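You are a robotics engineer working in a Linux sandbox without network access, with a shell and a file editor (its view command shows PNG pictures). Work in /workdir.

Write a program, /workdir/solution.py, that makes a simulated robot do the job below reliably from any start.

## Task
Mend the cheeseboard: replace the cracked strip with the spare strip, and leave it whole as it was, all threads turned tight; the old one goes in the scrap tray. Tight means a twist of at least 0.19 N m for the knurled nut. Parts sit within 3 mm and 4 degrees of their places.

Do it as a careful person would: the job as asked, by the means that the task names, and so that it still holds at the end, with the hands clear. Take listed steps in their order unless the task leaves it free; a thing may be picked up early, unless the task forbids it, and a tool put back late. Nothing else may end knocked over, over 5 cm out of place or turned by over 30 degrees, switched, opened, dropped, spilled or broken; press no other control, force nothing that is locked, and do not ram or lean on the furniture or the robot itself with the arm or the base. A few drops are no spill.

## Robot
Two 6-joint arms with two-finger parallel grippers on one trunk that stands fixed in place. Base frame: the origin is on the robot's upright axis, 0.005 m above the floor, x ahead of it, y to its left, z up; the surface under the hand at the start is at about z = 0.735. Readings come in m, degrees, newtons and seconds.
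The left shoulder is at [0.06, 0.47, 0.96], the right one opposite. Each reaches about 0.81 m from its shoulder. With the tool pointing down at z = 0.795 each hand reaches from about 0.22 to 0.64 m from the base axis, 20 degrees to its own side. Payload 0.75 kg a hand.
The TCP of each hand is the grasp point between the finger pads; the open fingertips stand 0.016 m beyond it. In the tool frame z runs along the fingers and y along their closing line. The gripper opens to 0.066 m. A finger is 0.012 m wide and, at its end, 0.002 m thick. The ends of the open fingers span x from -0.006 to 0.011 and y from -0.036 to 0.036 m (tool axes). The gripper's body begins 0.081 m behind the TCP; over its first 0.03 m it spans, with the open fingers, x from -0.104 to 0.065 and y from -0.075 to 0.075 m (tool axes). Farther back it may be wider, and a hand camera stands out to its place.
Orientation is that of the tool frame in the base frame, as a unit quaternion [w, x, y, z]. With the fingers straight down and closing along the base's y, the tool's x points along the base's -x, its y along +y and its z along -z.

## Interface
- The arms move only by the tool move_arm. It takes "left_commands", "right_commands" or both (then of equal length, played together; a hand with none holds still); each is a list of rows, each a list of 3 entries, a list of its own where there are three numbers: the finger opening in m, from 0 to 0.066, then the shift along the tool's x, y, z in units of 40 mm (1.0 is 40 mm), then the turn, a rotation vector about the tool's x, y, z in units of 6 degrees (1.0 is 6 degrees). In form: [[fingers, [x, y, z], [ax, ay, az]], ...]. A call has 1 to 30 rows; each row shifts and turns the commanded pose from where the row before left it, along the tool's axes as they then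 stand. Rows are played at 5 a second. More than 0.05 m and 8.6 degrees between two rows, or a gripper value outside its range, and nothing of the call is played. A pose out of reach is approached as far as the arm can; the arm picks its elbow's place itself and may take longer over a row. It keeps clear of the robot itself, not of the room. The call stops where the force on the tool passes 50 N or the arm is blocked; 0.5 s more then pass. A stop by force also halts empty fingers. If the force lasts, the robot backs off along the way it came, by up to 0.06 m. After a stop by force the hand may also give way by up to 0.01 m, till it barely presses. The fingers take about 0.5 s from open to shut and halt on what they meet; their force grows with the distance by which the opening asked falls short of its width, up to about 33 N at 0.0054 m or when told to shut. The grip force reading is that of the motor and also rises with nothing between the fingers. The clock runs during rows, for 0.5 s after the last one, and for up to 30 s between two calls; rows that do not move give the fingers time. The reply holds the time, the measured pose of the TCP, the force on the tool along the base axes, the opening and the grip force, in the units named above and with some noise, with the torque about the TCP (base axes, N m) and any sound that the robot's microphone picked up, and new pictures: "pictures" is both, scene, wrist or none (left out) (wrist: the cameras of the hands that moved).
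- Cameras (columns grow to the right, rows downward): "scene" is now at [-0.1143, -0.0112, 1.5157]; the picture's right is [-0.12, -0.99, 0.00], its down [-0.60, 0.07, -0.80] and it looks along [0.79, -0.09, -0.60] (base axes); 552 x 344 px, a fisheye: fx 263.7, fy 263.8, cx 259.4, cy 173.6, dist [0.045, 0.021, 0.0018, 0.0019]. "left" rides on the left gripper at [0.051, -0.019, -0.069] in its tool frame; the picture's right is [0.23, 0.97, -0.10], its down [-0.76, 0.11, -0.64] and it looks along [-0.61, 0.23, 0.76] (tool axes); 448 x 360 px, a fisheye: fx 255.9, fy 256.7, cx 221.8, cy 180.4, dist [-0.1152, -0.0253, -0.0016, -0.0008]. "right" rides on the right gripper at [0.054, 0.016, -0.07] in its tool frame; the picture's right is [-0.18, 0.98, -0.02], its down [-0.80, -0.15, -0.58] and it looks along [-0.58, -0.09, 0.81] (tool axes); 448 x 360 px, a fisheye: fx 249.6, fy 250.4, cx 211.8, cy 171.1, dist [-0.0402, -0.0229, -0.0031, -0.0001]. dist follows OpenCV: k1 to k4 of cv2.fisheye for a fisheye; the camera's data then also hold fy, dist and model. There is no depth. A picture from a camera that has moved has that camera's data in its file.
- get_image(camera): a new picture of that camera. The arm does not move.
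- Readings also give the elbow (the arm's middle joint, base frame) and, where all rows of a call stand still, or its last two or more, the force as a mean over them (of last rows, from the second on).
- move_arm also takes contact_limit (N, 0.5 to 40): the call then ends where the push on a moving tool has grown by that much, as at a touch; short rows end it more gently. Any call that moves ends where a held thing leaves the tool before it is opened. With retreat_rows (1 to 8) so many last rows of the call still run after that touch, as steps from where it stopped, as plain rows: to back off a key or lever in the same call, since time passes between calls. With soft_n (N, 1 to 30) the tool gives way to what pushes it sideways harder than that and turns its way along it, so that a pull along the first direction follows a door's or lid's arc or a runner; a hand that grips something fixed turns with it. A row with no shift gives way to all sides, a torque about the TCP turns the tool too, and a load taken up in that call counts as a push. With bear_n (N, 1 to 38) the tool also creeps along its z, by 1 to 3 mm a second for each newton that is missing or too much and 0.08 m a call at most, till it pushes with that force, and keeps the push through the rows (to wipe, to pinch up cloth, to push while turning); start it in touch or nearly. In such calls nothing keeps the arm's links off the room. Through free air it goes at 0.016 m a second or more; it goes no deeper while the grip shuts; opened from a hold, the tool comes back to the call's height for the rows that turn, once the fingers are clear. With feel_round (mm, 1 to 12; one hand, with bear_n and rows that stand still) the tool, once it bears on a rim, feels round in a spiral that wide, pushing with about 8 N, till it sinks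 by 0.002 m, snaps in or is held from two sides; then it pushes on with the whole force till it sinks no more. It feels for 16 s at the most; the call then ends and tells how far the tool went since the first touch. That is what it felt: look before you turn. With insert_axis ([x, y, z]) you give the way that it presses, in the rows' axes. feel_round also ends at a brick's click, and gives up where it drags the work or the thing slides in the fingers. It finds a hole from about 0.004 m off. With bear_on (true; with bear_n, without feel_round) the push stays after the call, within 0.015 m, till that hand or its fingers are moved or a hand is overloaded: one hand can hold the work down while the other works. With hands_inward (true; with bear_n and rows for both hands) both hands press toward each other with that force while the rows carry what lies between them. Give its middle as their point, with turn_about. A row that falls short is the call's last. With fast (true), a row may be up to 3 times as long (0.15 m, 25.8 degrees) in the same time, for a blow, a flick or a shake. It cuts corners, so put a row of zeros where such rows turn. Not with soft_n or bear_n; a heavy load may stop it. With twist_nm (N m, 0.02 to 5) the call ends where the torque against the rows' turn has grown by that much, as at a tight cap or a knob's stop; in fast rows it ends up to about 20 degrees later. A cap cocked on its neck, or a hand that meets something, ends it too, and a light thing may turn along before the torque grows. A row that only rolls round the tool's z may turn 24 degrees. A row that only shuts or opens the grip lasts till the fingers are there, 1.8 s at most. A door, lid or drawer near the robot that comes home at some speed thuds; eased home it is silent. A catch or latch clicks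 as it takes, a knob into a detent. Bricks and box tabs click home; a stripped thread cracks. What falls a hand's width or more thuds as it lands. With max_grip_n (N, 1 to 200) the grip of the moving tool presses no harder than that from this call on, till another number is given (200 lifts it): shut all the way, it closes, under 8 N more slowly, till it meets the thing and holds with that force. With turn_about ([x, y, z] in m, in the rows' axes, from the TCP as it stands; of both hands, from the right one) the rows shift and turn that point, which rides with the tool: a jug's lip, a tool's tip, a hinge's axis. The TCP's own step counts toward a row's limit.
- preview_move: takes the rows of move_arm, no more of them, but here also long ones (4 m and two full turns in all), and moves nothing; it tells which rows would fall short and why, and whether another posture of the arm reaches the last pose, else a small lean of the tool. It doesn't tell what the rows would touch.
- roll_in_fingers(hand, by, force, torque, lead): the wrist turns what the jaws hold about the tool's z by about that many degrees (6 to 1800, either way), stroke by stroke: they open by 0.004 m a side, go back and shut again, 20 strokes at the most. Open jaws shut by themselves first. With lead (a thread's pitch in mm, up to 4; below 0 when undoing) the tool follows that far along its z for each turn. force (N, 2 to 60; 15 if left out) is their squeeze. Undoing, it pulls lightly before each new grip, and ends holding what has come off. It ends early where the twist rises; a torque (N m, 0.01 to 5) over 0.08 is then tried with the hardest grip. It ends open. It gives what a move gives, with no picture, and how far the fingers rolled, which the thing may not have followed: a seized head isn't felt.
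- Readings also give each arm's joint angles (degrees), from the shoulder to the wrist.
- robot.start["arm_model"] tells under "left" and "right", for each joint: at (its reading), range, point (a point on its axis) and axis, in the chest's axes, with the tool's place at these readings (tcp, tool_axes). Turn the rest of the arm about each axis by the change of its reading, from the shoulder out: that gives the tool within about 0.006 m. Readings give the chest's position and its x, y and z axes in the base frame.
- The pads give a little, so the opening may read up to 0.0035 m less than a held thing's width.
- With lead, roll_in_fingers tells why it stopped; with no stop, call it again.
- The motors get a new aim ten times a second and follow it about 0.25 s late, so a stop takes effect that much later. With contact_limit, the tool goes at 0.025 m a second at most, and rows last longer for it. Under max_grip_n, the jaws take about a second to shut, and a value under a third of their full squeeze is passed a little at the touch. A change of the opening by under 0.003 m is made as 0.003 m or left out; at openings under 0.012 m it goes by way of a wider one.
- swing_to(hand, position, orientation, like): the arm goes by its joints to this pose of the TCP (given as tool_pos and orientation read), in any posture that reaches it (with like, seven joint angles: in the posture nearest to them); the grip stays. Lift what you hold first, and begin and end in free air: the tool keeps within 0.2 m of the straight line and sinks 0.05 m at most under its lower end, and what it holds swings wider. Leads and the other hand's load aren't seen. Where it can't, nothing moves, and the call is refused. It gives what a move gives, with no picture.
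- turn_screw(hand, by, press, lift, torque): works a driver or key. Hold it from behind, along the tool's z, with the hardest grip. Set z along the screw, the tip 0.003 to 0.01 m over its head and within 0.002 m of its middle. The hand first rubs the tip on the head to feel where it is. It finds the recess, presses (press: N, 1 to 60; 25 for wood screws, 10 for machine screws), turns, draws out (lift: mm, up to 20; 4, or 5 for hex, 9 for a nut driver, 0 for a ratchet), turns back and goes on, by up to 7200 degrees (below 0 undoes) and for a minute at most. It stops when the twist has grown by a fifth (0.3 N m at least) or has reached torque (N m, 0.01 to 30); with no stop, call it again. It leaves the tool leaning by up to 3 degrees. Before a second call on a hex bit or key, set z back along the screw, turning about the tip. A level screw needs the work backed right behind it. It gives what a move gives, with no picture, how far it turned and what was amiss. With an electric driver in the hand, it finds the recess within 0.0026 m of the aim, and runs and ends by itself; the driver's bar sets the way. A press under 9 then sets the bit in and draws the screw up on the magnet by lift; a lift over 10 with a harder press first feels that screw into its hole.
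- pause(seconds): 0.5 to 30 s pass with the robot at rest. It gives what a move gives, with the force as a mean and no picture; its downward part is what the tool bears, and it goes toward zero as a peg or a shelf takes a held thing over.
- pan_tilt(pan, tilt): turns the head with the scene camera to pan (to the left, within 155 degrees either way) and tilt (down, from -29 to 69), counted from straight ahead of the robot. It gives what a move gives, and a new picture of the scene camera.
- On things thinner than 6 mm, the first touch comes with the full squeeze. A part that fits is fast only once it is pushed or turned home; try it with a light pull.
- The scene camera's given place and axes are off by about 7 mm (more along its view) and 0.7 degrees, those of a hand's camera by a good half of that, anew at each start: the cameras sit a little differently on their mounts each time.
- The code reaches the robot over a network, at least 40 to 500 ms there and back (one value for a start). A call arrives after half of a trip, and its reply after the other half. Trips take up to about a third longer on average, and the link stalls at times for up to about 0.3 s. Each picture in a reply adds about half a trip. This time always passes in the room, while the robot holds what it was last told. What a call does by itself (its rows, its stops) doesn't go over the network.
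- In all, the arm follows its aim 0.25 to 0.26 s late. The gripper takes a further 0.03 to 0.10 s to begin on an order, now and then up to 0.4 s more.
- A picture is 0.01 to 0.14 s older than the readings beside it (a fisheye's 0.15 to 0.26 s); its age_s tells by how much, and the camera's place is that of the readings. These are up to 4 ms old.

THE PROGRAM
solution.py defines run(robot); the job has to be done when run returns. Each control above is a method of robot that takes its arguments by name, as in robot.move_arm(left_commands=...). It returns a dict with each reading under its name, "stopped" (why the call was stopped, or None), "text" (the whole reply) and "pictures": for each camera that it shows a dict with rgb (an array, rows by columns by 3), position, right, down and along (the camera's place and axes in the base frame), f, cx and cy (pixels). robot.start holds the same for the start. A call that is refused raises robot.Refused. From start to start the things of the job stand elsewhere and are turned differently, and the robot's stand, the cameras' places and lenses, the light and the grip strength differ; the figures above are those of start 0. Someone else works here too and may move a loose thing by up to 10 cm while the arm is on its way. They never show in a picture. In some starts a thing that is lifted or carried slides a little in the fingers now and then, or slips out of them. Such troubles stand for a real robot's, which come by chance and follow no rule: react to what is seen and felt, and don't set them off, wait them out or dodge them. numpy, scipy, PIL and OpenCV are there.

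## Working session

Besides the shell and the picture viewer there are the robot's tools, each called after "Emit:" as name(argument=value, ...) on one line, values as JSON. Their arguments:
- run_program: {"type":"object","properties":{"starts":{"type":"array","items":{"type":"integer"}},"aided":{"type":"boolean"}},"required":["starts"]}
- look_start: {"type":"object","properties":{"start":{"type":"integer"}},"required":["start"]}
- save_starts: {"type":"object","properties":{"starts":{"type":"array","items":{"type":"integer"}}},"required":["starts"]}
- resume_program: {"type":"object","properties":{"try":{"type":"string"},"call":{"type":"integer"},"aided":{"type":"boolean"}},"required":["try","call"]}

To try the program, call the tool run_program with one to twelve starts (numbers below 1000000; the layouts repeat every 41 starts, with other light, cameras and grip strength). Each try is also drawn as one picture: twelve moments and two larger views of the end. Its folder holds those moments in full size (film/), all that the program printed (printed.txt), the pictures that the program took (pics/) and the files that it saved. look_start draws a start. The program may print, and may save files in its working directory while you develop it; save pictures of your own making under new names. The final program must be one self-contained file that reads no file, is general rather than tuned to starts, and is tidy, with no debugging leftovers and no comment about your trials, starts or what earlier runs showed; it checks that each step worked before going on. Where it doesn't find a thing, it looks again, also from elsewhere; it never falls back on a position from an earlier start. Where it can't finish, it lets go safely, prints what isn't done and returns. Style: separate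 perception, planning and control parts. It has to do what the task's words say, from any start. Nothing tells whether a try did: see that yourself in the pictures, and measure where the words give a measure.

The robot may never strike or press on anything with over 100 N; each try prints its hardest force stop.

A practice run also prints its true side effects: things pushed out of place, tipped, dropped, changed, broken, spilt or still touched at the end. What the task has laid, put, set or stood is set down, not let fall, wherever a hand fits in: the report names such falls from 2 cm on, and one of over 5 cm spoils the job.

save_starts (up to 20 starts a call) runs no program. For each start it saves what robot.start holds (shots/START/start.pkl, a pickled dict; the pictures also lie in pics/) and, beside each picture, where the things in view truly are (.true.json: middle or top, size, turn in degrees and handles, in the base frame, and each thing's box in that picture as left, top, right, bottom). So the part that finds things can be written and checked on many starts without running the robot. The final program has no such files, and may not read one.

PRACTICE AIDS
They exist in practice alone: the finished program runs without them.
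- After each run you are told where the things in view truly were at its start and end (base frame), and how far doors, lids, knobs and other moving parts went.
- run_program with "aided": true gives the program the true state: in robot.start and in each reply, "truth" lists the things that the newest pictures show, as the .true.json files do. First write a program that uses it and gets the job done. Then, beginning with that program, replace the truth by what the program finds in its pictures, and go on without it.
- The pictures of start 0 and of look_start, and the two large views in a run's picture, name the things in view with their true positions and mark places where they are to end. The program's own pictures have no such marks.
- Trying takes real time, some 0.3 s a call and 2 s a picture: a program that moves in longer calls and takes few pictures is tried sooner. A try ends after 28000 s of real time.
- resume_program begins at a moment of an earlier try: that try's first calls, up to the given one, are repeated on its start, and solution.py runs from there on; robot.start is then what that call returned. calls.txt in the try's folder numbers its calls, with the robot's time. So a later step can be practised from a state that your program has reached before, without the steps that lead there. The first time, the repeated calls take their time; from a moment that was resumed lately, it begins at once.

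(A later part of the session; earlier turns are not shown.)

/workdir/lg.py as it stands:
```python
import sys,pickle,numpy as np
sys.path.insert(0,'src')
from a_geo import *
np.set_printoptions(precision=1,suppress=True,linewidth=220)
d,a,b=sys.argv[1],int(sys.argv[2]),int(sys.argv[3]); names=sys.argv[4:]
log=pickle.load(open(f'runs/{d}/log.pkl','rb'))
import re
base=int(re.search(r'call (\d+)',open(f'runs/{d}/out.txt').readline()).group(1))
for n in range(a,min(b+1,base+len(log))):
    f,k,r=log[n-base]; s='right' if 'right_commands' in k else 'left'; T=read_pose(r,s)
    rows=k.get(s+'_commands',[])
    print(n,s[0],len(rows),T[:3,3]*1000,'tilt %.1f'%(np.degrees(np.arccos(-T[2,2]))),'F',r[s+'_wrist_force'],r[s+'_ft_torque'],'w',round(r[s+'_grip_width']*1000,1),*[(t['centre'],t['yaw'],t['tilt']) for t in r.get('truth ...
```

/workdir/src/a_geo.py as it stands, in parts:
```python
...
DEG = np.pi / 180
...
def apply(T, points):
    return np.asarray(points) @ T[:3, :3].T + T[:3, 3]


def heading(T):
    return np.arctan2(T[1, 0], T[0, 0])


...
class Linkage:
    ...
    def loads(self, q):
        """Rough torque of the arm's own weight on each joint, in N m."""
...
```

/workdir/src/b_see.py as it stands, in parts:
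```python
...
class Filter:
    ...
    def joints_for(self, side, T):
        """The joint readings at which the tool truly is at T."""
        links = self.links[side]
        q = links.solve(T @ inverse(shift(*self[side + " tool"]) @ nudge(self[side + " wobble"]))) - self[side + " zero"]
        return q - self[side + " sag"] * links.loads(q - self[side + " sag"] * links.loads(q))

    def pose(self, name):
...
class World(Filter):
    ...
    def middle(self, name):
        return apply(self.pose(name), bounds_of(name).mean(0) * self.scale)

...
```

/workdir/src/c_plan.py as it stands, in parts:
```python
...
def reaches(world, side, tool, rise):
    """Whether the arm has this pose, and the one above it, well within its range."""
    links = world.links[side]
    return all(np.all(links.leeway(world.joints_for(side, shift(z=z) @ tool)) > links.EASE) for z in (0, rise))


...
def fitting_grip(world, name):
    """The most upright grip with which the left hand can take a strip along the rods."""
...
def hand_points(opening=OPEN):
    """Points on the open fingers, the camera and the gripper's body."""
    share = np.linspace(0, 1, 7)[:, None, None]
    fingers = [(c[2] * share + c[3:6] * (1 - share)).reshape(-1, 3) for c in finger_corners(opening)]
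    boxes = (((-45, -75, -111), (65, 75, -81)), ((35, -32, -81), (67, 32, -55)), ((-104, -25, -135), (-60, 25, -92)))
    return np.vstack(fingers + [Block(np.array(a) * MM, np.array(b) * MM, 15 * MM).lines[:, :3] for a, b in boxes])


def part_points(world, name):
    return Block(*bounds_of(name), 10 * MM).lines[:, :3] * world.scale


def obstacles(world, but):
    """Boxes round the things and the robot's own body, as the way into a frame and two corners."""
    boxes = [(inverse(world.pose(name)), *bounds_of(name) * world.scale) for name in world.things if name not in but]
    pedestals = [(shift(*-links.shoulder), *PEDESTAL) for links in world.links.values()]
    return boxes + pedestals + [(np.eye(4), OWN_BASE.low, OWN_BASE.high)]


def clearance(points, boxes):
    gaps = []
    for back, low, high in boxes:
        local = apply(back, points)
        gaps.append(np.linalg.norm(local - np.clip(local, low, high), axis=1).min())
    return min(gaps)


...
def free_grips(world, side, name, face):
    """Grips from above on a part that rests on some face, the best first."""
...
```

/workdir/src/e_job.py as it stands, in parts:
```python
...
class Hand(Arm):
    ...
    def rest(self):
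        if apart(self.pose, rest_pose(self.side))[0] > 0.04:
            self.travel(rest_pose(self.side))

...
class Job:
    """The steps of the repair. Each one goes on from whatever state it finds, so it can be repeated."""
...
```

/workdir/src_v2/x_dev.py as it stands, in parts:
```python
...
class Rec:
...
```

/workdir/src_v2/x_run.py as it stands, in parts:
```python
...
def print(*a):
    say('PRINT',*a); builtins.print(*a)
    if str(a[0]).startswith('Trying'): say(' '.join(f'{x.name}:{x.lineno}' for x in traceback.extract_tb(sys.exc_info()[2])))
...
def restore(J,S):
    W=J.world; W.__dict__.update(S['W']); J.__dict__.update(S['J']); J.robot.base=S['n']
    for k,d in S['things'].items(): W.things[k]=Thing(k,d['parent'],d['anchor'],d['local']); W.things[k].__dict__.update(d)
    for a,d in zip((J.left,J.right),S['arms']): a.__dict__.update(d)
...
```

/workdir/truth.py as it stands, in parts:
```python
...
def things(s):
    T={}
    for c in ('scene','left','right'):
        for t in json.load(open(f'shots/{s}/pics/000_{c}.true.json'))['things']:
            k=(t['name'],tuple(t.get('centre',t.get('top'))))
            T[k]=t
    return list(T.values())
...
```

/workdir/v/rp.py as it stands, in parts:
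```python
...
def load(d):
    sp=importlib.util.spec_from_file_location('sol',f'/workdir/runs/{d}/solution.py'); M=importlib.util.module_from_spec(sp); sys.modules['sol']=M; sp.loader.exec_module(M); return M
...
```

```bash
cd /workdir && sed -n 430,860p src/b_see.py
```

```text
    def twists(self, name):
        """How a frame moves with each entry of the state, as twists in the base frame."""
        out, back = np.zeros((6, len(self.mean))), inverse(self.pose(name))
        for i in np.unique(np.concatenate([self.index[b] for b in self.blocks_of(name)])):
            self.mean[i] += 1e-6
            D = self.pose(name) @ back
            self.mean[i] -= 1e-6
            out[:, i] = np.array([*D[:3, 3], D[2, 1], D[0, 2], D[1, 0]]) / 1e-6
        return out

    def outline(self, picture, names):
        """For each named thing, those of its edge points that the picture can show unmixed."""
        lens = self.pose(picture.camera + " lens")
        things = {name: self.things[name] for name in self.known}
        frames = {name: inverse(lens) @ self.sized(name) for name in things}
        backs = {name: np.linalg.inv(T) for name, T in frames.items()}
        edges = [np.vstack([s.edges(backs[name][:3, 3]) for s in thing.solids])
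                 for name, thing in things.items()]
        owner = np.repeat(list(things), [len(e) for e in edges])
        points = np.vstack([apply(T, e[:, :3]) for T, e in zip(frames.values(), edges)])
        ways = unit(np.vstack([e[:, 3:] @ T[:3, :3].T for T, e in zip(frames.values(), edges)]))
        uv = picture.project(points)
        slant = np.linalg.norm(np.cross(ways, unit(points)), axis=1)
        keep = np.flatnonzero(picture.shows(uv) & (points[:, 2] > 0.01) & (slant > 0.25))
        for name, thing in things.items():
            for solid in thing.solids:
                keep = keep[~solid.hides(backs[name][:3, 3], apply(backs[name], points[keep]))]
        points, ways, uv = points[keep], ways[keep], uv[keep]
        along = unit(picture.project(points + 1e-4 * ways) - uv)
        i, j = cKDTree(uv).query_pairs(7, output_type="ndarray").T
        gap = uv[j] - uv[i]
        mixed = ((np.abs(gap[:, 0] * along[i, 1] - gap[:, 1] * along[i, 0]) < 2.2)
                 & (np.abs((along[i] * along[j]).sum(1)) > 0.9)
                 & (np.linalg.norm(np.cross(points[j] - points[i], ways[i]), axis=1) > 13 * MM))
        keep = np.delete(keep, np.r_[i[mixed], j[mixed]])
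        rows = np.vstack(edges)
        return {name: rows[keep[owner[keep] == name]] for name in names}

    def drawn(self, picture, outline):
        """Base frame points, pixel places and pixel normals of an outline."""
        back = inverse(self.pose(picture.camera + " lens"))
        points, ways = [], []
        for name, rows in outline.items():
            T = self.pose(name)
            points.append(apply(T, rows[:, :3] * (self.scale if name in self.things else 1)))
            ways.append(rows[:, 3:] @ T[:3, :3].T)
        points, ways = np.vstack(points), np.vstack(ways)
        uv = picture.project(apply(back, points))
        along = unit(picture.project(apply(back, points + 1e-4 * ways)) - uv)
        return points, uv, along[:, ::-1] * (-1, 1)

    def slopes(self, picture, outline):
        """How each outline point moves in the picture with each entry of the state."""
        lens = picture.camera + " lens"
        back, lens_twists = inverse(self.pose(lens)), self.twists(lens)
        points, uv, _ = self.drawn(picture, outline)
        per_metre = np.stack([picture.project(apply(back, points + 1e-6 * e)) - uv for e in np.eye(3)], 2) / 1e-6
        per_twist = np.concatenate([per_metre, np.cross(points[:, None], per_metre)], 2)
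        out, first = [], 0
        for name, rows in outline.items():
            own = slice(first, first + len(rows))
            first += len(rows)
            out.append(per_twist[own] @ (self.twists(name) - lens_twists))
            if name in self.things:
                growth = rows[:, :3] @ self.pose(name)[:3, :3].T
                out[-1][:, :, self.index["scale"][0]] += (per_metre[own] * growth[:, None]).sum(2)
        return np.vstack(out)

    def root(self):
        """A matrix that turns unit normal draws into likely errors of the state."""
        values, vectors = np.linalg.eigh(self.cov)
        return (vectors * np.sqrt(np.maximum(values, 0)))[:, values > 1e-13]

    def rough_fit(self, picture, outline, root, wide):
        """Search the likely errors at random for the one that lays the outline on most edges."""
        _, uv, normal = self.drawn(picture, outline)
        moves = self.slopes(picture, outline) @ root
        some = slice(None, None, max(1, len(uv) // 160))
        uv, normal, moves = uv[some], normal[some], moves[some]
        _, sizes, modes = np.linalg.svd(np.einsum("nk,nkm->nm", normal, moves), full_matrices=False)
        sizes = sizes / np.sqrt(len(uv))
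        if sizes[0] < 1.5:
            return np.zeros(root.shape[1])
        modes, sizes = modes[sizes > 0.5], sizes[sizes > 0.5]
        moves = (moves @ modes.T).reshape(-1, len(modes))
        wanted = doubled(normal).ravel()
        field = picture.edge_field()
        fields = [cv2.GaussianBlur(field, (0, 0), b) * b for b in np.geomspace(np.clip(sizes[0] / 3, 1, 4), 1, 9)]
        random, results = np.random.default_rng(0), []
        for wide in (False, True, True, True) if wide else (False,):
            middle, cov = np.zeros(len(modes)), np.diag(np.where(wide, 1.5, np.minimum(1.5, (2 / sizes) ** 2)))
            for blurred in fields if wide else fields[-4:]:
                draws = random.multivariate_normal(middle, cov, 700)
                found = sample(blurred, uv + (draws @ moves.T).reshape(len(draws), -1, 2))
                score = found.reshape(len(draws), -1) @ wanted / len(uv) - 0.003 * (draws ** 2).sum(1)
                best = draws[np.argsort(-score)[:30]]
                middle, cov = best.mean(0), np.atleast_2d(np.cov(best.T)) * 1.4
            results.append((score.max(), middle))
        return max(results, key=lambda r: r[0])[1] @ modes

    def fit(self, picture, outline_of, wide=True):
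        """Update the state from one picture."""
        prior, root = self.mean.copy(), self.root()
        outline = outline_of()
        if sum(map(len, outline.values())) < 10:
            return
        error, count = self.rough_fit(picture, outline, root, wide), root.shape[1]
        for gates in ((4, 4, 3, 3, 2, 2), (2, 1.5, 1.5, 1.2, 1.2)):
            self.mean = prior + root @ error
            outline = max(outline_of(), outline, key=lambda o: sum(map(len, o.values())) >= 10)
            _, uv, normal = self.drawn(picture, outline)
            slope = np.einsum("nk,nkm->nm", normal, self.slopes(picture, outline)) @ root
            slope = np.hstack([slope, self.SHARED_NOISE * picture.warps(uv, normal)])
            offsets, sizes = picture.edges_near(uv, normal, 2 * gates[0])
            origin = error = np.pad(error, (0, slope.shape[1] - count))
            rows = np.arange(len(uv))
            for gate in gates:
                miss = offsets - (slope @ (error - origin))[:, None]
                choice = (np.sqrt(sizes) * np.exp(-0.5 * (miss / gate) ** 2)).argmax(1)
                miss, size = miss[rows, choice], sizes[rows, choice]
                weight = size ** 2 / (size ** 2 + 100) / (1 + (miss / (0.6 * gate)) ** 2) ** 2 / self.EDGE_NOISE ** 2
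                stiffness = slope.T * weight @ slope + np.eye(len(error))
                error = error + np.linalg.solve(stiffness, slope.T * weight @ miss - error)
            error = error[:count]
        self.mean = prior + root @ error
        self.cov = root @ np.linalg.inv(stiffness)[:count, :count] @ root.T

    def fit_fingers(self, picture):
        """Find how a hand's camera sits from the outline of its own fingers."""
        side = picture.camera
        rows = finger_edges(self.opening[side])

        def outline_of():
            return {side: rows[picture.shows(self.drawn(picture, {side: rows})[1])]}

        self.fit(picture, outline_of)

    def admit(self, picture):
        """Make a new picture ready for use."""
        camera = picture.camera
        if camera in self.links:
            self.fade_wobble(camera)
            picture.mask_fingers(inverse(self.pose(camera + " lens")) @ self.pose(camera), self.opening[camera])
        else:
            self.mount[camera] = picture.stated
        picture.usable[picture.covered_by([(self.pose(camera + " lens"), OWN_BASE)])] = 0

    def fade_wobble(self, side):
        """An arm's unexplained error is renewed as the arm travels."""
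        kept = np.exp(-np.linalg.norm(self.q[side] - self.q_seen[side]) / 1.0 - 0.01)
        self.fade(side + " wobble", kept, self.WOBBLE)
        self.loosen(side + " zero", np.full(6, 0.05 * DEG) * np.sqrt(1 - kept ** 2))
        self.q_seen[side] = self.q[side]

    def observe(self, picture, names=None, wide=True):
        if self.known:
            self.fit(picture, lambda: self.outline(picture, names or self.known), wide)

    def support(self, picture, name, least=25):
        """How well a picture bears out the edges of a thing and its riders, up to one; nan if too few are in view."""
        outline = self.outline(picture, self.group(name))
        if sum(map(len, outline.values())) < least:
            return np.nan
        _, uv, normal = self.drawn(picture, outline)
        found = sample(picture.edge_field(), uv[:, None] + np.array([-0.7, 0, 0.7])[:, None] * normal[:, None])
        return (found.mean(1) * balanced(normal)).sum()


class World(Filter):
    """The bench with the things of the job, and the search for those whose place isn't known."""

    LOOSE = "tray", "cradle", "spare", "mat"
    TILE = 0.16
    SLIDE = np.array([0.3 * MM, 0.05 * MM, 1 * MM, 0.15 * DEG, 1 * DEG, 0.2 * DEG])
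    PLAY, LEAN = spread(0.8, 0.2, 0.02, 0.35), np.array([0, 0, 0, 0.5 * DEG, 0, 0])
    SURE, FAIR, POOR = 0.48, 0.35, 0.22

    def __init__(self, start):
        super().__init__(start)
        for name in self.LOOSE:
            self.put(name, "bench", turn(z=-np.pi / 2), spread())
        self.put("board", "cradle", np.eye(4), spread(0.3, 0.2, 0.05, 0.1))
        for name in ("cracked", "maple", "handle", "near nut", "far nut"):
            self.put(name, "board", np.eye(4), spread(0.2, 0.5 if name.endswith("nut") else 0.2, 0, 0.1), SEAT[name])
        self.lost, self.fallen, self.trusted = set(self.LOOSE), set(), set()

    def seat(self, name):
        return self.pose("board") @ shift(*np.array(SEAT[name]) * self.scale)

    def off_seat(self, name):
        return (inverse(self.seat(name)) @ self.pose(name))[:3, 3]

    def middle(self, name):
        return apply(self.pose(name), bounds_of(name).mean(0) * self.scale)

    def face(self, name):
        """By how many quarter turns a part has rolled over."""
        T = self.pose(name)
        return int(round(np.arctan2(T[2, 1], T[2, 2]) / (np.pi / 2))) % 4

    def place(self, name):
        return self.middle(name), heading(self.pose(name)), self.face(name)

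    def ground(self, point):
        """What lies under a point."""
        for name in LEVEL:
            if name == "bench" or np.all(
                    np.abs(apply(inverse(self.pose(name)), point)[:2]) < bounds_of(name)[1, :2] * self.scale):
                return name

    def is_fitted(self, name):
        return self.things[name].parent == "board"

    def overlap(self, name):
        """How far a part has to rise from its seat to leave the rods."""
        return (ROD_TOP - SEAT[name][2] + HEIGHT[name]) * self.scale

    def lay(self, name, point, yaw, face, sd):
        """Note that a thing rests with its middle over a point. Its x axis is taken to point rightward."""
        level = LEVEL[self.ground(point)] if name in HEIGHT else 0.0
        if np.sin(yaw) > 0:
            yaw, face = yaw + np.pi, -face
        self.put(name, "bench", shift(*point[:2]) @ turn(z=yaw) @ lying(name, face, self.scale),
                 sd[[0, 2, 1, 3, 5, 4]] if face % 2 else sd, (0, 0, level))

    def put_on_rods(self, name, rise=0.0):
        sd = spread(0.1, 0.5) if name.endswith("nut") else spread(0.6, 0.3, 0.05, 0.4)
        self.put(name, "board", shift(z=np.clip(rise, 0, THREAD * self.scale)), sd, SEAT[name])

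    def lose(self, name, last=None):
        """Note that all that is known of a thing is roughly where it was."""
        self.lay(name, *(last or self).place(name), spread(15, 0, 0, 4))
        self.lost.add(name)

    def is_on_rods(self, name, margin):
        """Whether a part is in line with the rods and at most that far above their ends."""
        x, y, z = self.off_seat(name)
        return np.hypot(x, y) < 8 * MM and z < self.overlap(name) + margin

    def drop(self, name):
        """Note that a part has left the fingers. One that the rods still guide falls back into its seat."""
        if self.is_on_rods(name, -2 * MM):
            self.put_on_rods(name, self.off_seat(name)[2] * name.endswith("nut"))
        else:
            self.lose(name)
            self.fallen.add(name)

    def is_buried(self, name):
        """Whether a part's place runs through another thing."""
        low, high = bounds_of(name)
        core = apply(self.sized(name), Block(low + 5 * MM, high - 5 * MM).lines[:, :3])
        others = [] if self.is_fitted(name) else set(self.known) - {name, "mat"}
        inside = {other: apply(np.linalg.inv(self.sized(other)), core) for other in others}
        return any(solid.hides(points + 0.1 * MM, points).any()
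                   for other, points in inside.items() for solid in self.things[other].solids)

    def template(self, name, eye):
        """The edges of a thing and its riders that show from a point in its frame."""
        frames = {rider: inverse(self.pose(name)) @ self.sized(rider) for rider in self.group(name)}
        solids = [(T, np.linalg.inv(T), solid) for rider, T in frames.items() for solid in self.things[rider].solids]
        edges = [(T, solid.edges(apply(back, eye))) for T, back, solid in solids]
        rows = np.vstack([np.hstack([apply(T, e[:, :3]), e[:, 3:] @ T[:3, :3].T]) for T, e in edges])
        rows = rows[::1 + len(rows) // 330]
        for _, back, solid in solids:
            rows = rows[~solid.hides(apply(back, eye), apply(back, rows[:, :3]))]
        return rows

    def colour_map(self, picture, name):
        """How well each pixel suits a thing's colour, and which pixels no other part covers."""
        back = inverse(self.pose(picture.camera + " lens"))
        free = ~picture.covered_by((np.linalg.inv(back @ self.sized(other)), solid) for other in self.known
                                   if other not in LEVEL for solid in self.things[other].solids)
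        bench = picture.project(apply(back @ self.pose("bench"), np.mgrid[0.25:0.6:0.02, -0.3:0.6:0.02, :1].reshape(3, -1).T))
        suits = picture.likeness(name, bench[picture.shows(bench)])
        return np.where(free * picture.usable, suits, 0.5).astype(np.float32), free

    def candidates(self, picture, name, tiles):
        """Places at which a thing's edges and colour suit the picture, the best first, with the colour's share."""
        back, blur = inverse(self.pose(picture.camera + " lens")), 1.5 if picture.camera == "scene" else 2.5
        colours, free = self.colour_map(picture, name)
        field = cv2.GaussianBlur(picture.edge_field() * free[..., None], (0, 0), blur) * blur
        span, found = 45 if name in ("cradle", "mat") else 90, []
        for tile, face in itertools.product(tiles, (0, 1) if name in self.fallen else (self.face(name),)):
            middle = np.array([*tile, self["bench"][0] + (MAT_TOP / 2 if name in HEIGHT else 0)])
            step = 1.3 * blur * np.linalg.norm(apply(back, middle)) / picture.focal[0]
            grid = np.arange(-self.TILE / 2, self.TILE / 2, max(step, 3 * MM))
            shifts = np.array(list(itertools.product(grid, grid, [0])))
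            moves = (shifts @ back[:3, :3].T)[:, None]
            for yaw in (np.arange(-span, span, 180 if name.endswith("nut") and face == 0 else 3) - 89) * DEG:
                T = back @ shift(*middle) @ turn(z=yaw) @ lying(name, face, self.scale)
                rows = self.template(name, inverse(T)[:3, 3])
                points = apply(T, rows[:, :3])
                inner = 0.85 * points[::1 + len(points) // 24] + 0.15 * points.mean(0)
                colour = sample(colours, picture.project(inner + moves)).mean(1)
                some = np.flatnonzero(colour > (0.55 if name in ("mat", "tray") else 0.3))
                if len(some):
                    along = unit(picture.project(points + 1e-4 * rows[:, 3:] @ T[:3, :3].T) - picture.project(points))
                    edges = sample(field, picture.project(points + moves[some])).reshape(len(some), -1)
                    weight = colour[some] ** (2 if name == "mat" else 0.5)
                    score = edges @ balanced(along[:, ::-1] * (-1, 1)).ravel() * weight
                    best = score.argmax()
                    found.append((score[best], weight[best], middle + shifts[some[best]], yaw, face))
        found.sort(key=lambda entry: -entry[0])
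        return [entry[1:] for entry in found[:5] if entry[0] > 0.75 * found[0][0]]

    def guesses(self, picture, name, tiles):
        """Copies of the estimate with a lost thing in one likely place each, and how much each is favoured."""
        if name in self.fallen and self.is_on_rods(name, 0):
            trial = self.fork()
            trial.put_on_rods(name, THREAD * name.endswith("nut"))
            yield trial, 1.0
        places = self.candidates(picture, name, tiles)
        most = max((place[0] for place in places), default=1.0)
        if picture.camera != "scene":
            places.append((0.9 * most, *self.place(name)))
        for weight, *place in places:
            trial = self.fork()
            trial.lay(name, *place, spread(10, 3, 1, 2) if name in HEIGHT else spread(20, 0, 0, 3))
            yield trial, weight / most

    def find(self, picture, name, tiles):
        """Search some tiles of the bench for a lost thing; tell whether the picture shows it."""
        best, winner = 0.0, None
        for trial, favour in self.guesses(picture, name, tiles):
            trial.observe(picture, trial.group(name), wide=picture.camera != "scene")
            in_view = picture.shows(trial.drawn(picture, {name: Block(*bounds_of(name)).lines})[1]).mean()
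            support = trial.support(picture, name) * min(1, 2 * in_view)
            if support > self.FAIR and support * favour > best and not (name in HEIGHT and trial.is_buried(name)):
                best, winner = support * favour, trial
        if winner:
            self.adopt(winner)
        return winner is not None

    def spot(self, picture):
        """Search a picture of the whole bench for the lost things; tell which ones now have a rough place.

        The mat hardly shows from so far away, so it is taken to be somewhere under the spare strip.
        """
        trial = self.fork()
        trial.admit(picture)
        trial.observe(picture)
        tiles = list(itertools.product(np.arange(0.27, 0.65, self.TILE), np.arange(-0.42, 0.6, self.TILE)))
        spotted = [name for name in self.things if name in self.lost - {"mat"} and trial.find(picture, name, tiles)]
        if "mat" in self.lost and "spare" in spotted:
            trial.lay("mat", *trial.place("spare")[:2], 0, spread())
            spotted.append("mat")
        for name in spotted:
            self.lose(name, trial)
        return spotted

    def search(self, picture, name):
        """Search a hand's picture for a lost thing round its last place; tell whether it was found."""
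        self.admit(picture)
        last = self.middle(name)[:2]
        if not self.find(picture, name, last + np.array(list(itertools.product((-0.5, 0.5), repeat=2))) * self.TILE):
            return False
        if np.linalg.norm(self.middle(name)[:2] - last) < 5 * MM:
            self.trusted.add(name)
        return True

    def drift(self):
        """Allow for the small shifts that any loose thing may have made since the last picture."""
        self.loosen("scale", [0.0005])
        self.loosen("bench", [0.1 * MM])
        for name, thing in self.things.items():
            if thing.parent == "bench":
                self.loosen(name, spread(0.3, 0, 0, 0.07))
            elif thing.parent in self.links:
                self.loosen(name, self.SLIDE)

    def jog_board(self):
        """Allow for the board's play in the cradle."""
        self.fade("board", 0.87, self.PLAY)

    def likeliest(self, picture, held):
        """The estimate after a picture, with a larger slide of the held part if that explains it better."""
        plain = self.fork()
        if held and self.is_on_rods(held, 0):
            plain.loosen("board", self.LEAN)
        slid = plain.fork()
        plain.observe(picture)
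        if held is None:
            return plain
        slid.loosen(held, 5 * self.SLIDE)
        slid.observe(picture, [held])
        slid.observe(picture)
        return slid if slid.support(picture, held) > plain.support(picture, held) + 0.05 else plain

    def rise_under_pull(self, picture, name):
        """How far a held nut is above its seat, in a picture in which the board may hang from it."""
        trial = self.fork()
        trial.loosen("board", spread(0.7, 4, 1.3, 0.3))
        trial.admit(picture)
        trial.observe(picture)
        return trial.off_seat(name)[2]

    def is_borne_out(self, picture, name, needed):
        """Whether a picture shows a thing in its place or, as is then noted, just beside it."""
        if not self.support(picture, name, 45) < needed:
            return True
        trial = self.fork()
        trial.lay(name, *self.place(name), spread(4, 2, 0.5, 1.5) if name in HEIGHT else spread(4, 0, 0, 1.5))
        trial.observe(picture, trial.group(name))
        if trial.support(picture, name) > max(self.SURE, self.support(picture, name) + 0.1):
            self.adopt(trial)
            return True
        return name in self.trusted

    def take_in(self, picture, held, targets=None):
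        """Take in a hand's picture.

        Given a list of targets, make sure that these are in their places and nothing near by is plainly gone.
        """
        self.admit(picture)
        self.drift()
        trial, hand = self.likeliest(picture, held), self.pose(picture.camera)[:2, 3]
        near = [name for name in self.known if targets is not None and self.things[name].parent == "bench"
                and (name in targets or np.linalg.norm(self.middle(name)[:2] - hand) < 0.16)]
        gone = [name for name in near if not trial.is_borne_out(picture, name, self.SURE if name in targets else self.POOR)]
        for name in gone:
            self.lose(name)
        if gone:
            raise Trouble(f"the {gone[0]} is not seen in its place")
        self.adopt(trial)
        self.fade("board", 1.0 * (self.LEAN == 0), 0)
```

```bash
cd /workdir && sed -n '/=== step 3/,/=== step 7/p' runs/028_start82/out.txt | cut -c1-210 | grep -v ' aim \| down ' | head -70; ls runs/028_start82 | head -5; ls v/*.py | tr '\n' ' '
```

```text
=== step 3 set_aside handle call 318 t 795.00
321 t 803 lookl 0.2s ('cradle',) tray:0.69 cradle:0.65 spare:0.61 mat:0.55 near n:0.30 far nu:0.34 
323 t 808 lookl 0.1s  tray:0.68 cradle:0.59 spare:0.67 mat:0.54 
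327 t 817 lookl 0.5s  tray:0.70 cradle:0.74 handle:0.74 | hold [ 11.53   0.01 -10.38  -0.03 -18.44   0.09]
      truth handle d[-0. -1. -2.] tilt1 yaw-89.0
330 t 827 lookl 0.7s  spare:0.78 mat:0.61 handle:0.77 | hold [ 11.56  -0.02 -10.55  -0.09 -18.42   0.11]
      truth handle d[ 0. -0. -2.] tilt0 yaw-90.0
337 t 840 lookl 0.1s  cradle:0.63 spare:0.69 mat:0.63 handle:0.67 near n:0.46 far nu:0.50 
=== step 4 set_aside maple call 337 t 839.90
340 t 848 lookl 0.2s ('cradle',) tray:0.68 cradle:0.69 spare:0.64 mat:0.52 handle:0.45 near n:0.40 far nu:0.28 
342 t 853 lookl 0.1s  tray:0.60 cradle:0.66 spare:0.65 mat:0.48 
347 t 866 lookl 0.4s  tray:0.67 cradle:0.76 maple:0.73 | hold [  6.79  -0.01 -14.19  -0.06 -14.12   0.09]
      truth maple d[-1.  1. -2.] tilt1 yaw-89.0
350 t 874 lookl 0.7s  spare:0.73 mat:0.57 maple:0.79 handle:0.85 | hold [  6.82  -0.02 -14.22  -0.13 -14.01   0.14]
      truth maple d[ 0.  1. -2.] tilt0 yaw-90.0
357 t 888 lookl 0.2s  spare:0.77 mat:0.60 maple:0.87 handle:0.84 far nu:0.52 
=== step 5 scrap cracked call 357 t 887.60
360 t 895 lookl 0.2s ('cradle',) tray:0.71 cradle:0.55 spare:0.63 mat:0.54 maple:0.65 handle:0.44 near n:0.46 far nu:0.44 
362 t 901 lookl 0.1s  tray:0.60 cradle:0.59 spare:0.52 maple:0.66 
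366 t 913 lookl 0.6s  tray:0.71 cradle:0.81 cracke:0.74 maple:0.54 | hold [  9.54   0.03 -14.78  -0.09 -15.76   0.41]
      truth cracked d[-0. -0. -2.] tilt0 yaw-90.0
369 t 921 lookl 0.5s  tray:0.74 cradle:0.53 cracke:0.80 | hold [  9.55  -0.01 -14.8   -0.2  -15.79   0.39]
      truth cracked d[-0.  1. -2.] tilt0 yaw-89.0
376 t 934 lookl 0.1s  tray:0.77 cradle:0.54 mat:0.52 cracke:0.67 maple:0.62 
381 t 948 lookr 0.3s ('cracked',) tray:0.87 cradle:0.66 cracke:0.65 
384 t 952 lookr 0.2s ('cracked',) tray:0.87 cradle:0.71 cracke:0.69 
388 t 962 lookr 0.1s  cradle:0.64 cracke:0.72 
391 t 966 lookr 0.4s  cradle:0.74 cracke:0.79 | hold [  13.03    0.12  -14.18  -38.23    0.56 -175.77]
      truth cracked d[-0.  1. -1.] tilt1 yaw-89.0
394 t 973 lookr 0.5s ('tray',) tray:0.89 cracke:0.72 | hold [  12.88    0.13  -14.25  -38.3     0.6  -175.72]
      truth cracked d[2. 1. 1.] tilt1 yaw-96.0
401 t 986 lookr 0.1s  tray:0.91 cracke:0.80 
=== step 6 fit_strip spare call 401 t 985.80
406 t 998 lookl 0.3s ('spare',) spare:0.72 mat:0.56 maple:0.77 handle:0.78 near n:0.58 
409 t 1003 lookl 0.2s ('spare',) spare:0.73 mat:0.58 maple:0.75 handle:0.80 near n:0.55 
411 t 1007 lookl 0.2s  spare:0.70 mat:0.67 maple:0.78 handle:0.79 near n:0.54 
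414 t 1012 lookl 0.4s  spare:0.73 mat:0.67 maple:0.05 handle:0.44 | hold [  9.18   0.28 -12.13   0.04 -16.28  -0.09]
      truth spare d[-0.  0. -3.] tilt0 yaw-89.0 maple d[-48. -14.  -2.] tilt0 yaw-97.0 handle d[-11.   0.  -1.] tilt0 yaw-98.0
417 t 1021 lookl 0.7s ('cradle',) tray:0.73 cradle:0.67 spare:0.76 cracke:0.72 near n:0.15 | hold [  9.13   0.1  -13.11  -0.1  -15.65  -0.28]
      truth spare d[-0. -0. -1.] tilt2 yaw-89.0 maple d[-47. -14.  -2.] tilt0 yaw-97.0 handle d[-10.   1.  -1.] tilt0 yaw-98.0
420 t 1028 lookl 0.5s  tray:0.69 cradle:0.76 spare:0.74 cracke:0.67 maple:0.02 | hold [  9.34   0.06 -13.5   -0.16 -15.43  -0.3 ]
      truth spare d[-0. -0. -1.] tilt0 yaw-89.0 maple d[-47. -14.  -2.] tilt0 yaw-97.0 handle d[-10.   1.  -1.] tilt0 yaw-98.0
422 t 1032 lookl 0.5s  tray:0.68 cradle:0.80 spare:0.74 cracke:0.67 maple:0.01 | hold [  9.48   0.03 -13.69  -0.24 -15.23  -0.25]
      truth spare d[ 0.  1. -0.] tilt0 yaw-89.0 maple d[-47. -14.  -2.] tilt0 yaw-97.0 handle d[-10.   0.  -1.] tilt0 yaw-98.0
424 t 1037 lookl 0.5s  tray:0.70 cradle:0.75 spare:0.76 cracke:0.69 maple:0.02 | hold [  9.54  -0.02 -13.68  -0.34 -15.14  -0.22]
      truth spare d[-0.  1.  0.] tilt0 yaw-89.0 maple d[-47. -14.  -2.] tilt0 yaw-97.0 handle d[-10.   0.  -1.] tilt0 yaw-98.0
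426 t 1041 lookl 0.7s  tray:0.69 cradle:0.76 spare:0.74 cracke:0.69 maple:0.03 | hold [  9.6   -0.03 -14.04  -0.34 -15.16  -0.24]
      truth spare d[0. 1. 1.] tilt0 yaw-89.0 maple d[-47. -14.  -2.] tilt0 yaw-97.0 handle d[-10.   0.  -1.] tilt0 yaw-98.0
426 depths [5.47 5.87] | F [15.7, -10.7, 1.9] [0.12, 0.19, -0.03] w 19.90
437 t 1058 lookl 0.6s  tray:0.58 cradle:0.59 spare:0.58 cracke:0.62 maple:0.03 | hold [  9.98  -0.08 -13.37  -0.45 -15.42  -0.17]
      truth spare d[ 0.  2. -1.] tilt0 yaw-90.0 maple d[-48. -14.  -2.] tilt0 yaw-97.0 handle d[-10.   0.  -1.] tilt0 yaw-98.0
443 t 1070 lookl 0.1s  tray:0.68 cradle:0.60 mat:0.60 cracke:0.67 maple:0.05 handle:0.18 near n:0.28 far nu:0.46 
      truth maple d[-47. -15.  -2.] tilt0 yaw-97.0 handle d[-11.   1.  -1.] tilt0 yaw-98.0
=== step 7 fit_strip maple call 443 t 1069.50
calls.txt
checks.pkl
events.pkl
film
film.png
v/b9.py v/cal.py v/d78.py v/d9.py v/dm.py v/drift.py v/drift2.py v/drift3.py v/drift4.py v/drift5.py v/drift6.py v/ed.py v/ent.py v/ev.py v/lag2.py v/lag3.py v/lag4.py v/mv.py v/rp.py v/s1.py v/s2.py v/s3.py v/s4.py v/s5.py v/s6.py v/s7.py v/s8.py v/tw.py 
```

```bash
cd /workdir && sed -n '/=== step 3/,/=== step 6/p' runs/028_start91/out.txt | cut -c1-210 | grep -v ' aim \| down ' | head -70; cat v/rp.py; cat v/b9.py
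```

```text
=== step 3 set_aside handle call 203 t 447.20
207 t 459 lookl 0.2s ('cradle',) cradle:0.60 mat:0.61 near n:0.23 
209 t 463 lookl 0.1s  cradle:0.61 near n:0.11 
212 t 469 lookl 0.6s  cradle:0.81 handle:0.83 | hold [  4.66   0.18 -11.92   0.23 -12.49   0.05]
      truth handle d[-2.  1. -2.] tilt0 yaw-88.0
215 t 478 lookl 0.6s  spare:0.85 handle:0.88 | hold [  3.74   0.15  -1.94  -0.21 -11.83   0.06]
      truth handle d[-2. -0. -2.] tilt1 yaw-81.0
222 t 488 lookl 0.1s  spare:0.86 handle:0.80 
=== step 4 set_aside maple call 222 t 488.10
225 t 495 lookl 0.1s ('cradle',) cradle:0.65 mat:0.41 handle:0.62 near n:0.17 
227 t 499 lookl 0.2s  cradle:0.67 handle:0.58 near n:0.16 
230 t 505 lookl 0.4s  cradle:0.72 maple:0.54 | hold [  4.32  -0.03 -12.81   0.32 -11.88  -0.06]
      truth maple d[-2.  1. -2.] tilt1 yaw-88.0
233 t 514 lookl 0.5s  spare:0.78 maple:0.74 handle:0.83 | hold [  4.38  -0.04 -12.66   0.18 -12.23  -0.12]
      truth maple d[-1.  1. -2.] tilt1 yaw-81.0
240 t 524 lookl 0.1s  spare:0.81 maple:0.76 handle:0.84 near n:0.72 
=== step 5 scrap cracked call 240 t 524.50
243 t 532 lookl 0.2s ('cradle',) cradle:0.54 mat:0.50 maple:0.57 handle:0.61 near n:0.24 far nu:0.51 
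245 t 537 lookl 0.2s  cradle:0.60 maple:0.50 handle:0.56 near n:0.24 
249 t 548 lookl 0.6s  cradle:0.81 cracke:0.81 | hold [  3.76   0.21 -13.1    0.65 -11.85  -0.09]
      truth cracked d[-3.  2. -2.] tilt1 yaw-88.0
252 t 554 lookl 0.5s  cradle:0.62 cracke:0.84 | hold [  3.8    0.2  -13.21   0.71 -11.95  -0.06]
      truth cracked d[-3.  1. -2.] tilt0 yaw-88.0
259 t 564 lookl 0.1s  cradle:0.61 cracke:0.83 handle:0.76 
264 t 576 lookr 0.3s ('cracked',) tray:0.72 cradle:0.65 cracke:0.79 
267 t 579 lookr 0.2s ('cracked',) tray:0.73 cradle:0.63 cracke:0.78 
270 t 585 lookr 0.1s  cradle:0.66 cracke:0.79 
273 t 588 lookr 0.4s  cradle:0.67 cracke:0.83 | hold [ 11.18   0.01 -12.33  38.99   0.05 175.59]
      truth cracked d[-2. -0. -1.] tilt0 yaw-89.0
276 t 595 lookr 0.5s ('tray',) tray:0.93 cracke:0.69 | hold [ 10.97   0.02 -11.97  39.06   0.07 175.59]
      truth cracked d[-2.  0. -0.] tilt0 yaw-89.0
283 t 605 lookr 0.3s  tray:0.96 cracke:0.71 
=== step 6 fit_strip spare call 283 t 605.20
"""replay a run with its own solution.py; hook(M) may patch the module"""
import sys,os,pickle,importlib.util,builtins
def load(d):
    sp=importlib.util.spec_from_file_location('sol',f'/workdir/runs/{d}/solution.py'); M=importlib.util.module_from_spec(sp); sys.modules['sol']=M; sp.loader.exec_module(M); return M
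def replay(d,M,last=10**6):
    log=pickle.load(open(f'/workdir/runs/{d}/log.pkl','rb'))
    class R:
        class Refused(Exception): pass
        start=log[0][2]; i=0
        def __getattr__(s,n):
            def f(**k):
                s.i+=1
                if s.i>last: sys.stdout.flush(); os._exit(0)
                assert log[s.i][0]==n and set(k)==set(log[s.i][1]),s.i
                return log[s.i][2]
            return f
    os.chdir('/workdir/v/tmp'); M.run(R())
import sys; sys.path.insert(0,'/workdir/v')
import rp,numpy as np
d=sys.argv[1]; M=rp.load(d); MM,DEG=M.MM,M.DEG; tr={}
def take(W,p,held,t=None):
    try: return M._take(W,p,held,t)
    finally:
        R=M.CUR[0]; r=R.log[-1][2]
        for k in ('cradle','board'): 
            x=M.true_of(W,r,k)
            if x: tr[k]=x
        if p.camera=='left' and np.linalg.norm((W.pose('left')-W.pose('board'))[:2,3])<.12 and R.n>int(sys.argv[2]):
            h=M.true_of(W,r,held) if held else None
            print(R.n,(M.inverse(W.pose('board'))@W.pose('left'))[:3,3].round(3)*1000,*[k[0]+str(((W.middle(k)-tr[k]['centre'])[:2]/MM).round(1)) for k in tr],held,((W.middle(held)-h['centre'])/MM).round(1) if h else '','wob',(W['left wobble']/([MM]*3+[DEG]*3)).round(1),'lens',(W['left lens']/([MM]*3+[DEG]*3)).round(1),'bd',(W['board']/([MM]*3+[DEG]*3))[[0,1,3,5]].round(1),'zero',(W['left zero']/DEG).round(1))
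M.World.take_in=take
rp.replay(d,M,int(sys.argv[3]))
```

```bash
cd /workdir && python3 lg.py 028_start82 405 416 maple handle spare | cut -c1-420; python3 - <<'E'
import cv2,numpy as np
d='/workdir/runs/028_start82/'
ims=[cv2.resize(cv2.imread(d+f'o{n}.jpg'),(672,540)) for n in (406,411,414,446)]
cv2.imwrite('/workdir/v/m.jpg',np.vstack([np.hstack(ims[:2]),np.hstack(ims[2:])]))
E
```

```text
405 l 18 [557.5 371.6 856.5] tilt 18.5 F [-7.5, 0.2, 1.1] [0.02, 0.16, -0.08] w 39.8
406 l 1 [557.6 371.6 856.5] tilt 18.5 F [-8.0, -1.0, -0.2] [0.05, 0.15, -0.08] w 39.8 ([0.504, 0.078, 0.802], -89.0, 0) ([0.555, 0.373, 0.763], -89.0, 0) ([0.439, 0.349, 0.756], -89.0, 0) ([0.504, 0.331, 0.764], -89.0, 0)
407 l 0 [557.7 371.9 856.5] tilt 18.6 F [2.5, 0.0, -0.7] [-0.02, 0.08, 0.03] w 39.8
408 l 4 [557.5 372.2 817.7] tilt 18.4 F [2.1, 1.0, 3.7] [0.04, 0.16, -0.04] w 39.8
409 l 1 [557.5 372.2 817.7] tilt 18.4 F [2.5, 0.3, 2.9] [0.04, 0.16, -0.1] w 39.8 ([0.504, 0.078, 0.802], -89.0, 0) ([0.555, 0.373, 0.763], -89.0, 0) ([0.439, 0.349, 0.756], -89.0, 0) ([0.504, 0.331, 0.764], -89.0, 0)
410 l 8 [557.9 371.4 783.6] tilt 18.2 F [2.1, 0.6, 1.8] [0.03, 0.17, -0.06] w 39.8
411 l 1 [557.9 371.4 783.5] tilt 18.2 F [2.3, 0.1, 2.1] [0.04, 0.21, -0.11] w 39.8 ([0.504, 0.078, 0.802], -89.0, 0) ([0.555, 0.373, 0.763], -89.0, 0) ([0.439, 0.349, 0.756], -89.0, 0) ([0.504, 0.331, 0.764], -89.0, 0)
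412 l 1 [558.  371.2 783.5] tilt 18.2 F [2.8, 0.9, 4.4] [0.19, 0.18, -0.09] w 19.9
413 l 4 [557.4 371.6 798.9] tilt 17.9 F [-1.4, -0.1, -5.0] [-0.06, -0.21, 0.05] w 19.9
414 l 1 [557.4 371.6 798.9] tilt 17.9 F [-0.4, 0.7, -5.7] [-0.04, -0.22, 0.1] w 19.9 ([0.504, 0.078, 0.802], -89.0, 0) ([0.555, 0.373, 0.778], -89.0, 0) ([0.486, 0.363, 0.756], -97.0, 0) ([0.515, 0.331, 0.764], -98.0, 0)
415 l 0 [557.4 371.5 799. ] tilt 17.9 F [1.7, -0.1, -0.9] [-0.03, 0.06, 0.03] w 19.9
416 l 25 [464.4  47.9 998. ] tilt 18.8 F [6.4, -5.5, 1.7] [0.15, 0.12, -0.05] w 19.9
```

View /workdir/v/m.jpg

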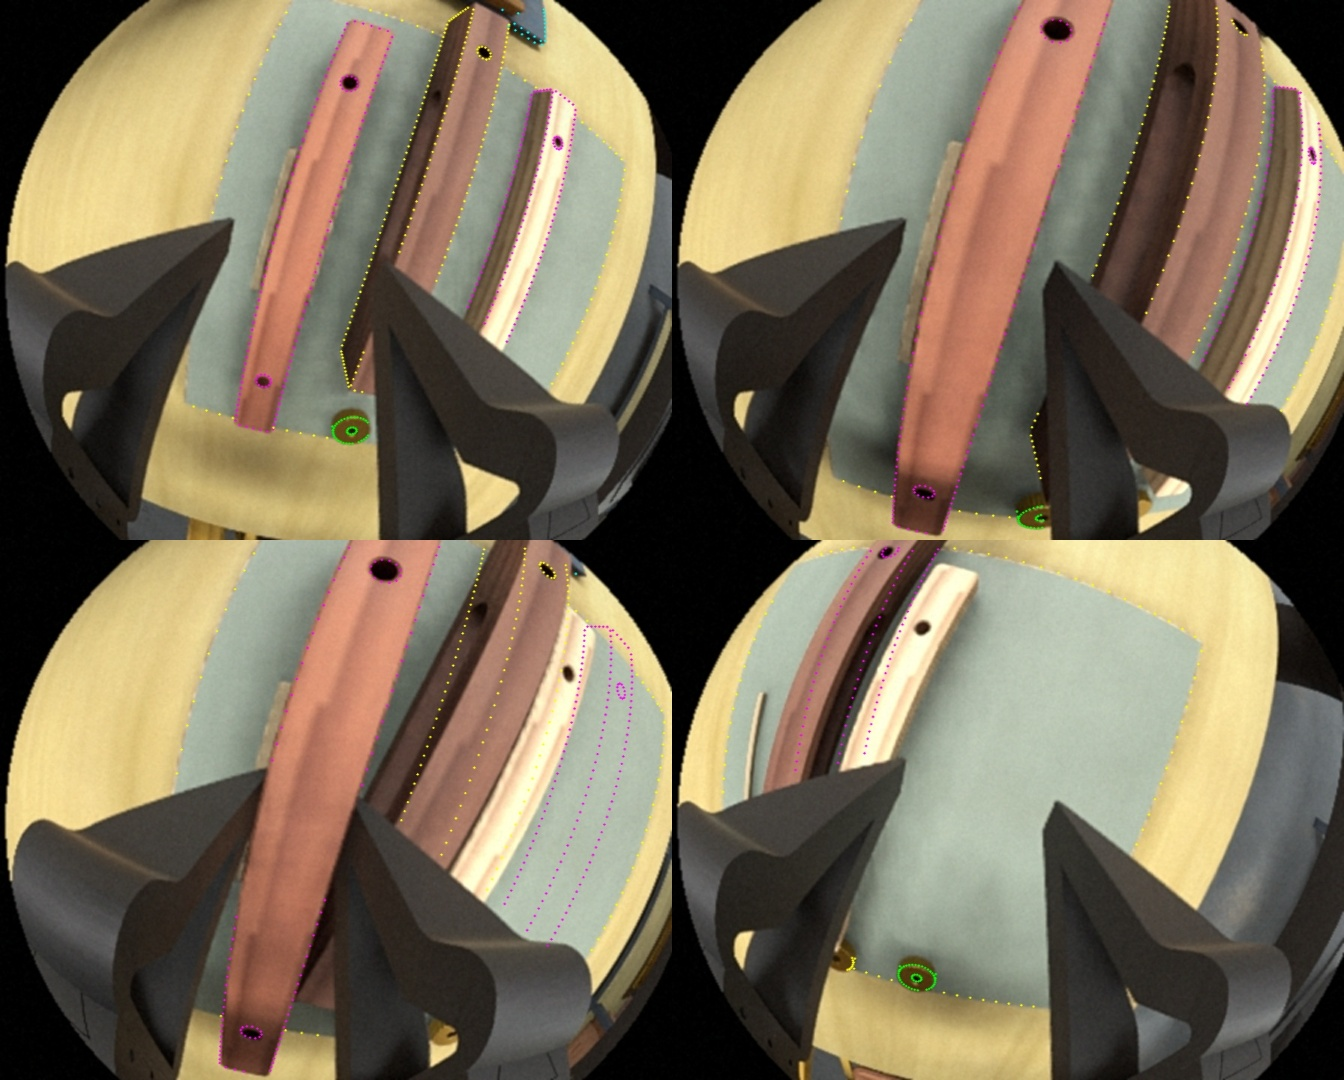

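```bash
cd /workdir && cat v/mv.py; cat > v/d91.py <<'E'
import sys,pickle; sys.path.insert(0,'/workdir/v')
import rp,numpy as np
d=sys.argv[1]; M=rp.load(d); from sol import *
log=pickle.load(open(f'/workdir/runs/{d}/log.pkl','rb')); ch=pickle.load(open(f'/workdir/runs/{d}/checks.pkl','rb'))
class R: start=log[0][2]; Refused=Exception
J=Job(Rec(R)); restore(J,pickle.loads(ch[int(sys.argv[2])])[1]); W=J.world
for n in W.things: print(n,W.things[n].parent,W.middle(n)*1000,heading(W.pose(n))/DEG)
name='maple'; rest=W.pose(name); boxes=obstacles(W,(name,'mat')); names=[n for n in W.things if n not in (name,'mat')]+['pl','pr','base']
for g in [fitting_grip(W,name)]+free_grips(W,'left',name,0)[:6]:
    pts=np.vstack([part_points(W,name),apply(g,hand_points())])
    print({n:round(clearance(apply(rest,pts),[b])*1000) for n,b in zip(names,boxes) if clearance(apply(rest,pts),[b])<.03},reaches(W,'left',rest@g,.075),W.joints_for('left',rest@g)/DEG)
E
python3 v/d91.py 028_start91 7
```

```text
import pickle,sys,numpy as np
for d in sys.argv[1:]:
    log=pickle.load(open(f'runs/{d}/log.pkl','rb')); last={}
    for n,(f,k,r) in enumerate(log):
        for t in r.get('truth') or []:
            if 'centre' in t and t['name'] in('scrap tray','board cradle','repair parts board','spare strip','leaflet'):
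                c=np.array(t['centre'])
                if t['name'] in last and np.linalg.norm(c-last[t['name']])>.006 and abs(c[2]-last[t['name']][2])<.002 and c[2]<.8: print(d,n,t['name'],last[t['name']],c)
                last[t['name']]=c
tray bench [ 347.14 -229.38  761.42] -89.33015056243566
cradle bench [369.78  89.84 757.87] -88.15752483720641
spare board [369.67  89.72 846.54] -88.10839957123866
mat bench [296.32 395.27 745.7 ] -81.42852175783217
board cradle [369.97  90.04 844.77] -87.84993830451921
cracked bench [ 347.87 -229.36  765.8 ] -89.55387517679617
maple bench [348.41 428.17 763.52] -81.18960251565099
handle bench [282.   393.72 772.97] -81.2386544571203
near nut bench [307.51 513.73 757.73] -82.0504547223295
far nut bench [341.14 280.58 757.94] -111.60321499792609
{'handle': 23, 'near nut': 3, 'far nut': 26} True [  0.31  25.82 124.66 -24.04  29.35 -78.7 ]
{'handle': 23, 'near nut': 3, 'far nut': 26} True [ 12.92  28.78 125.29 -44.46  35.92 -48.45]
{'handle': 23, 'near nut': 3, 'far nut': 26} True [  2.06  25.37 124.89 -19.87  29.49 -80.62]
{'handle': 22, 'near nut': 3, 'far nut': 26} True [ 22.29  35.79 123.43 -56.38  47.58 -28.94]
{'handle': 21, 'near nut': 3, 'far nut': 26} True [ -12.25   27.22  120.98   15.38   35.97 -124.79]
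{'handle': 16, 'near nut': 3, 'far nut': 26} True [ -23.7    35.1   114.03   31.41   52.22 -147.44]
{'handle': 23, 'near nut': 3, 'far nut': 26} True [-25.67  35.22 112.02  26.07  50.34  34.82]
```

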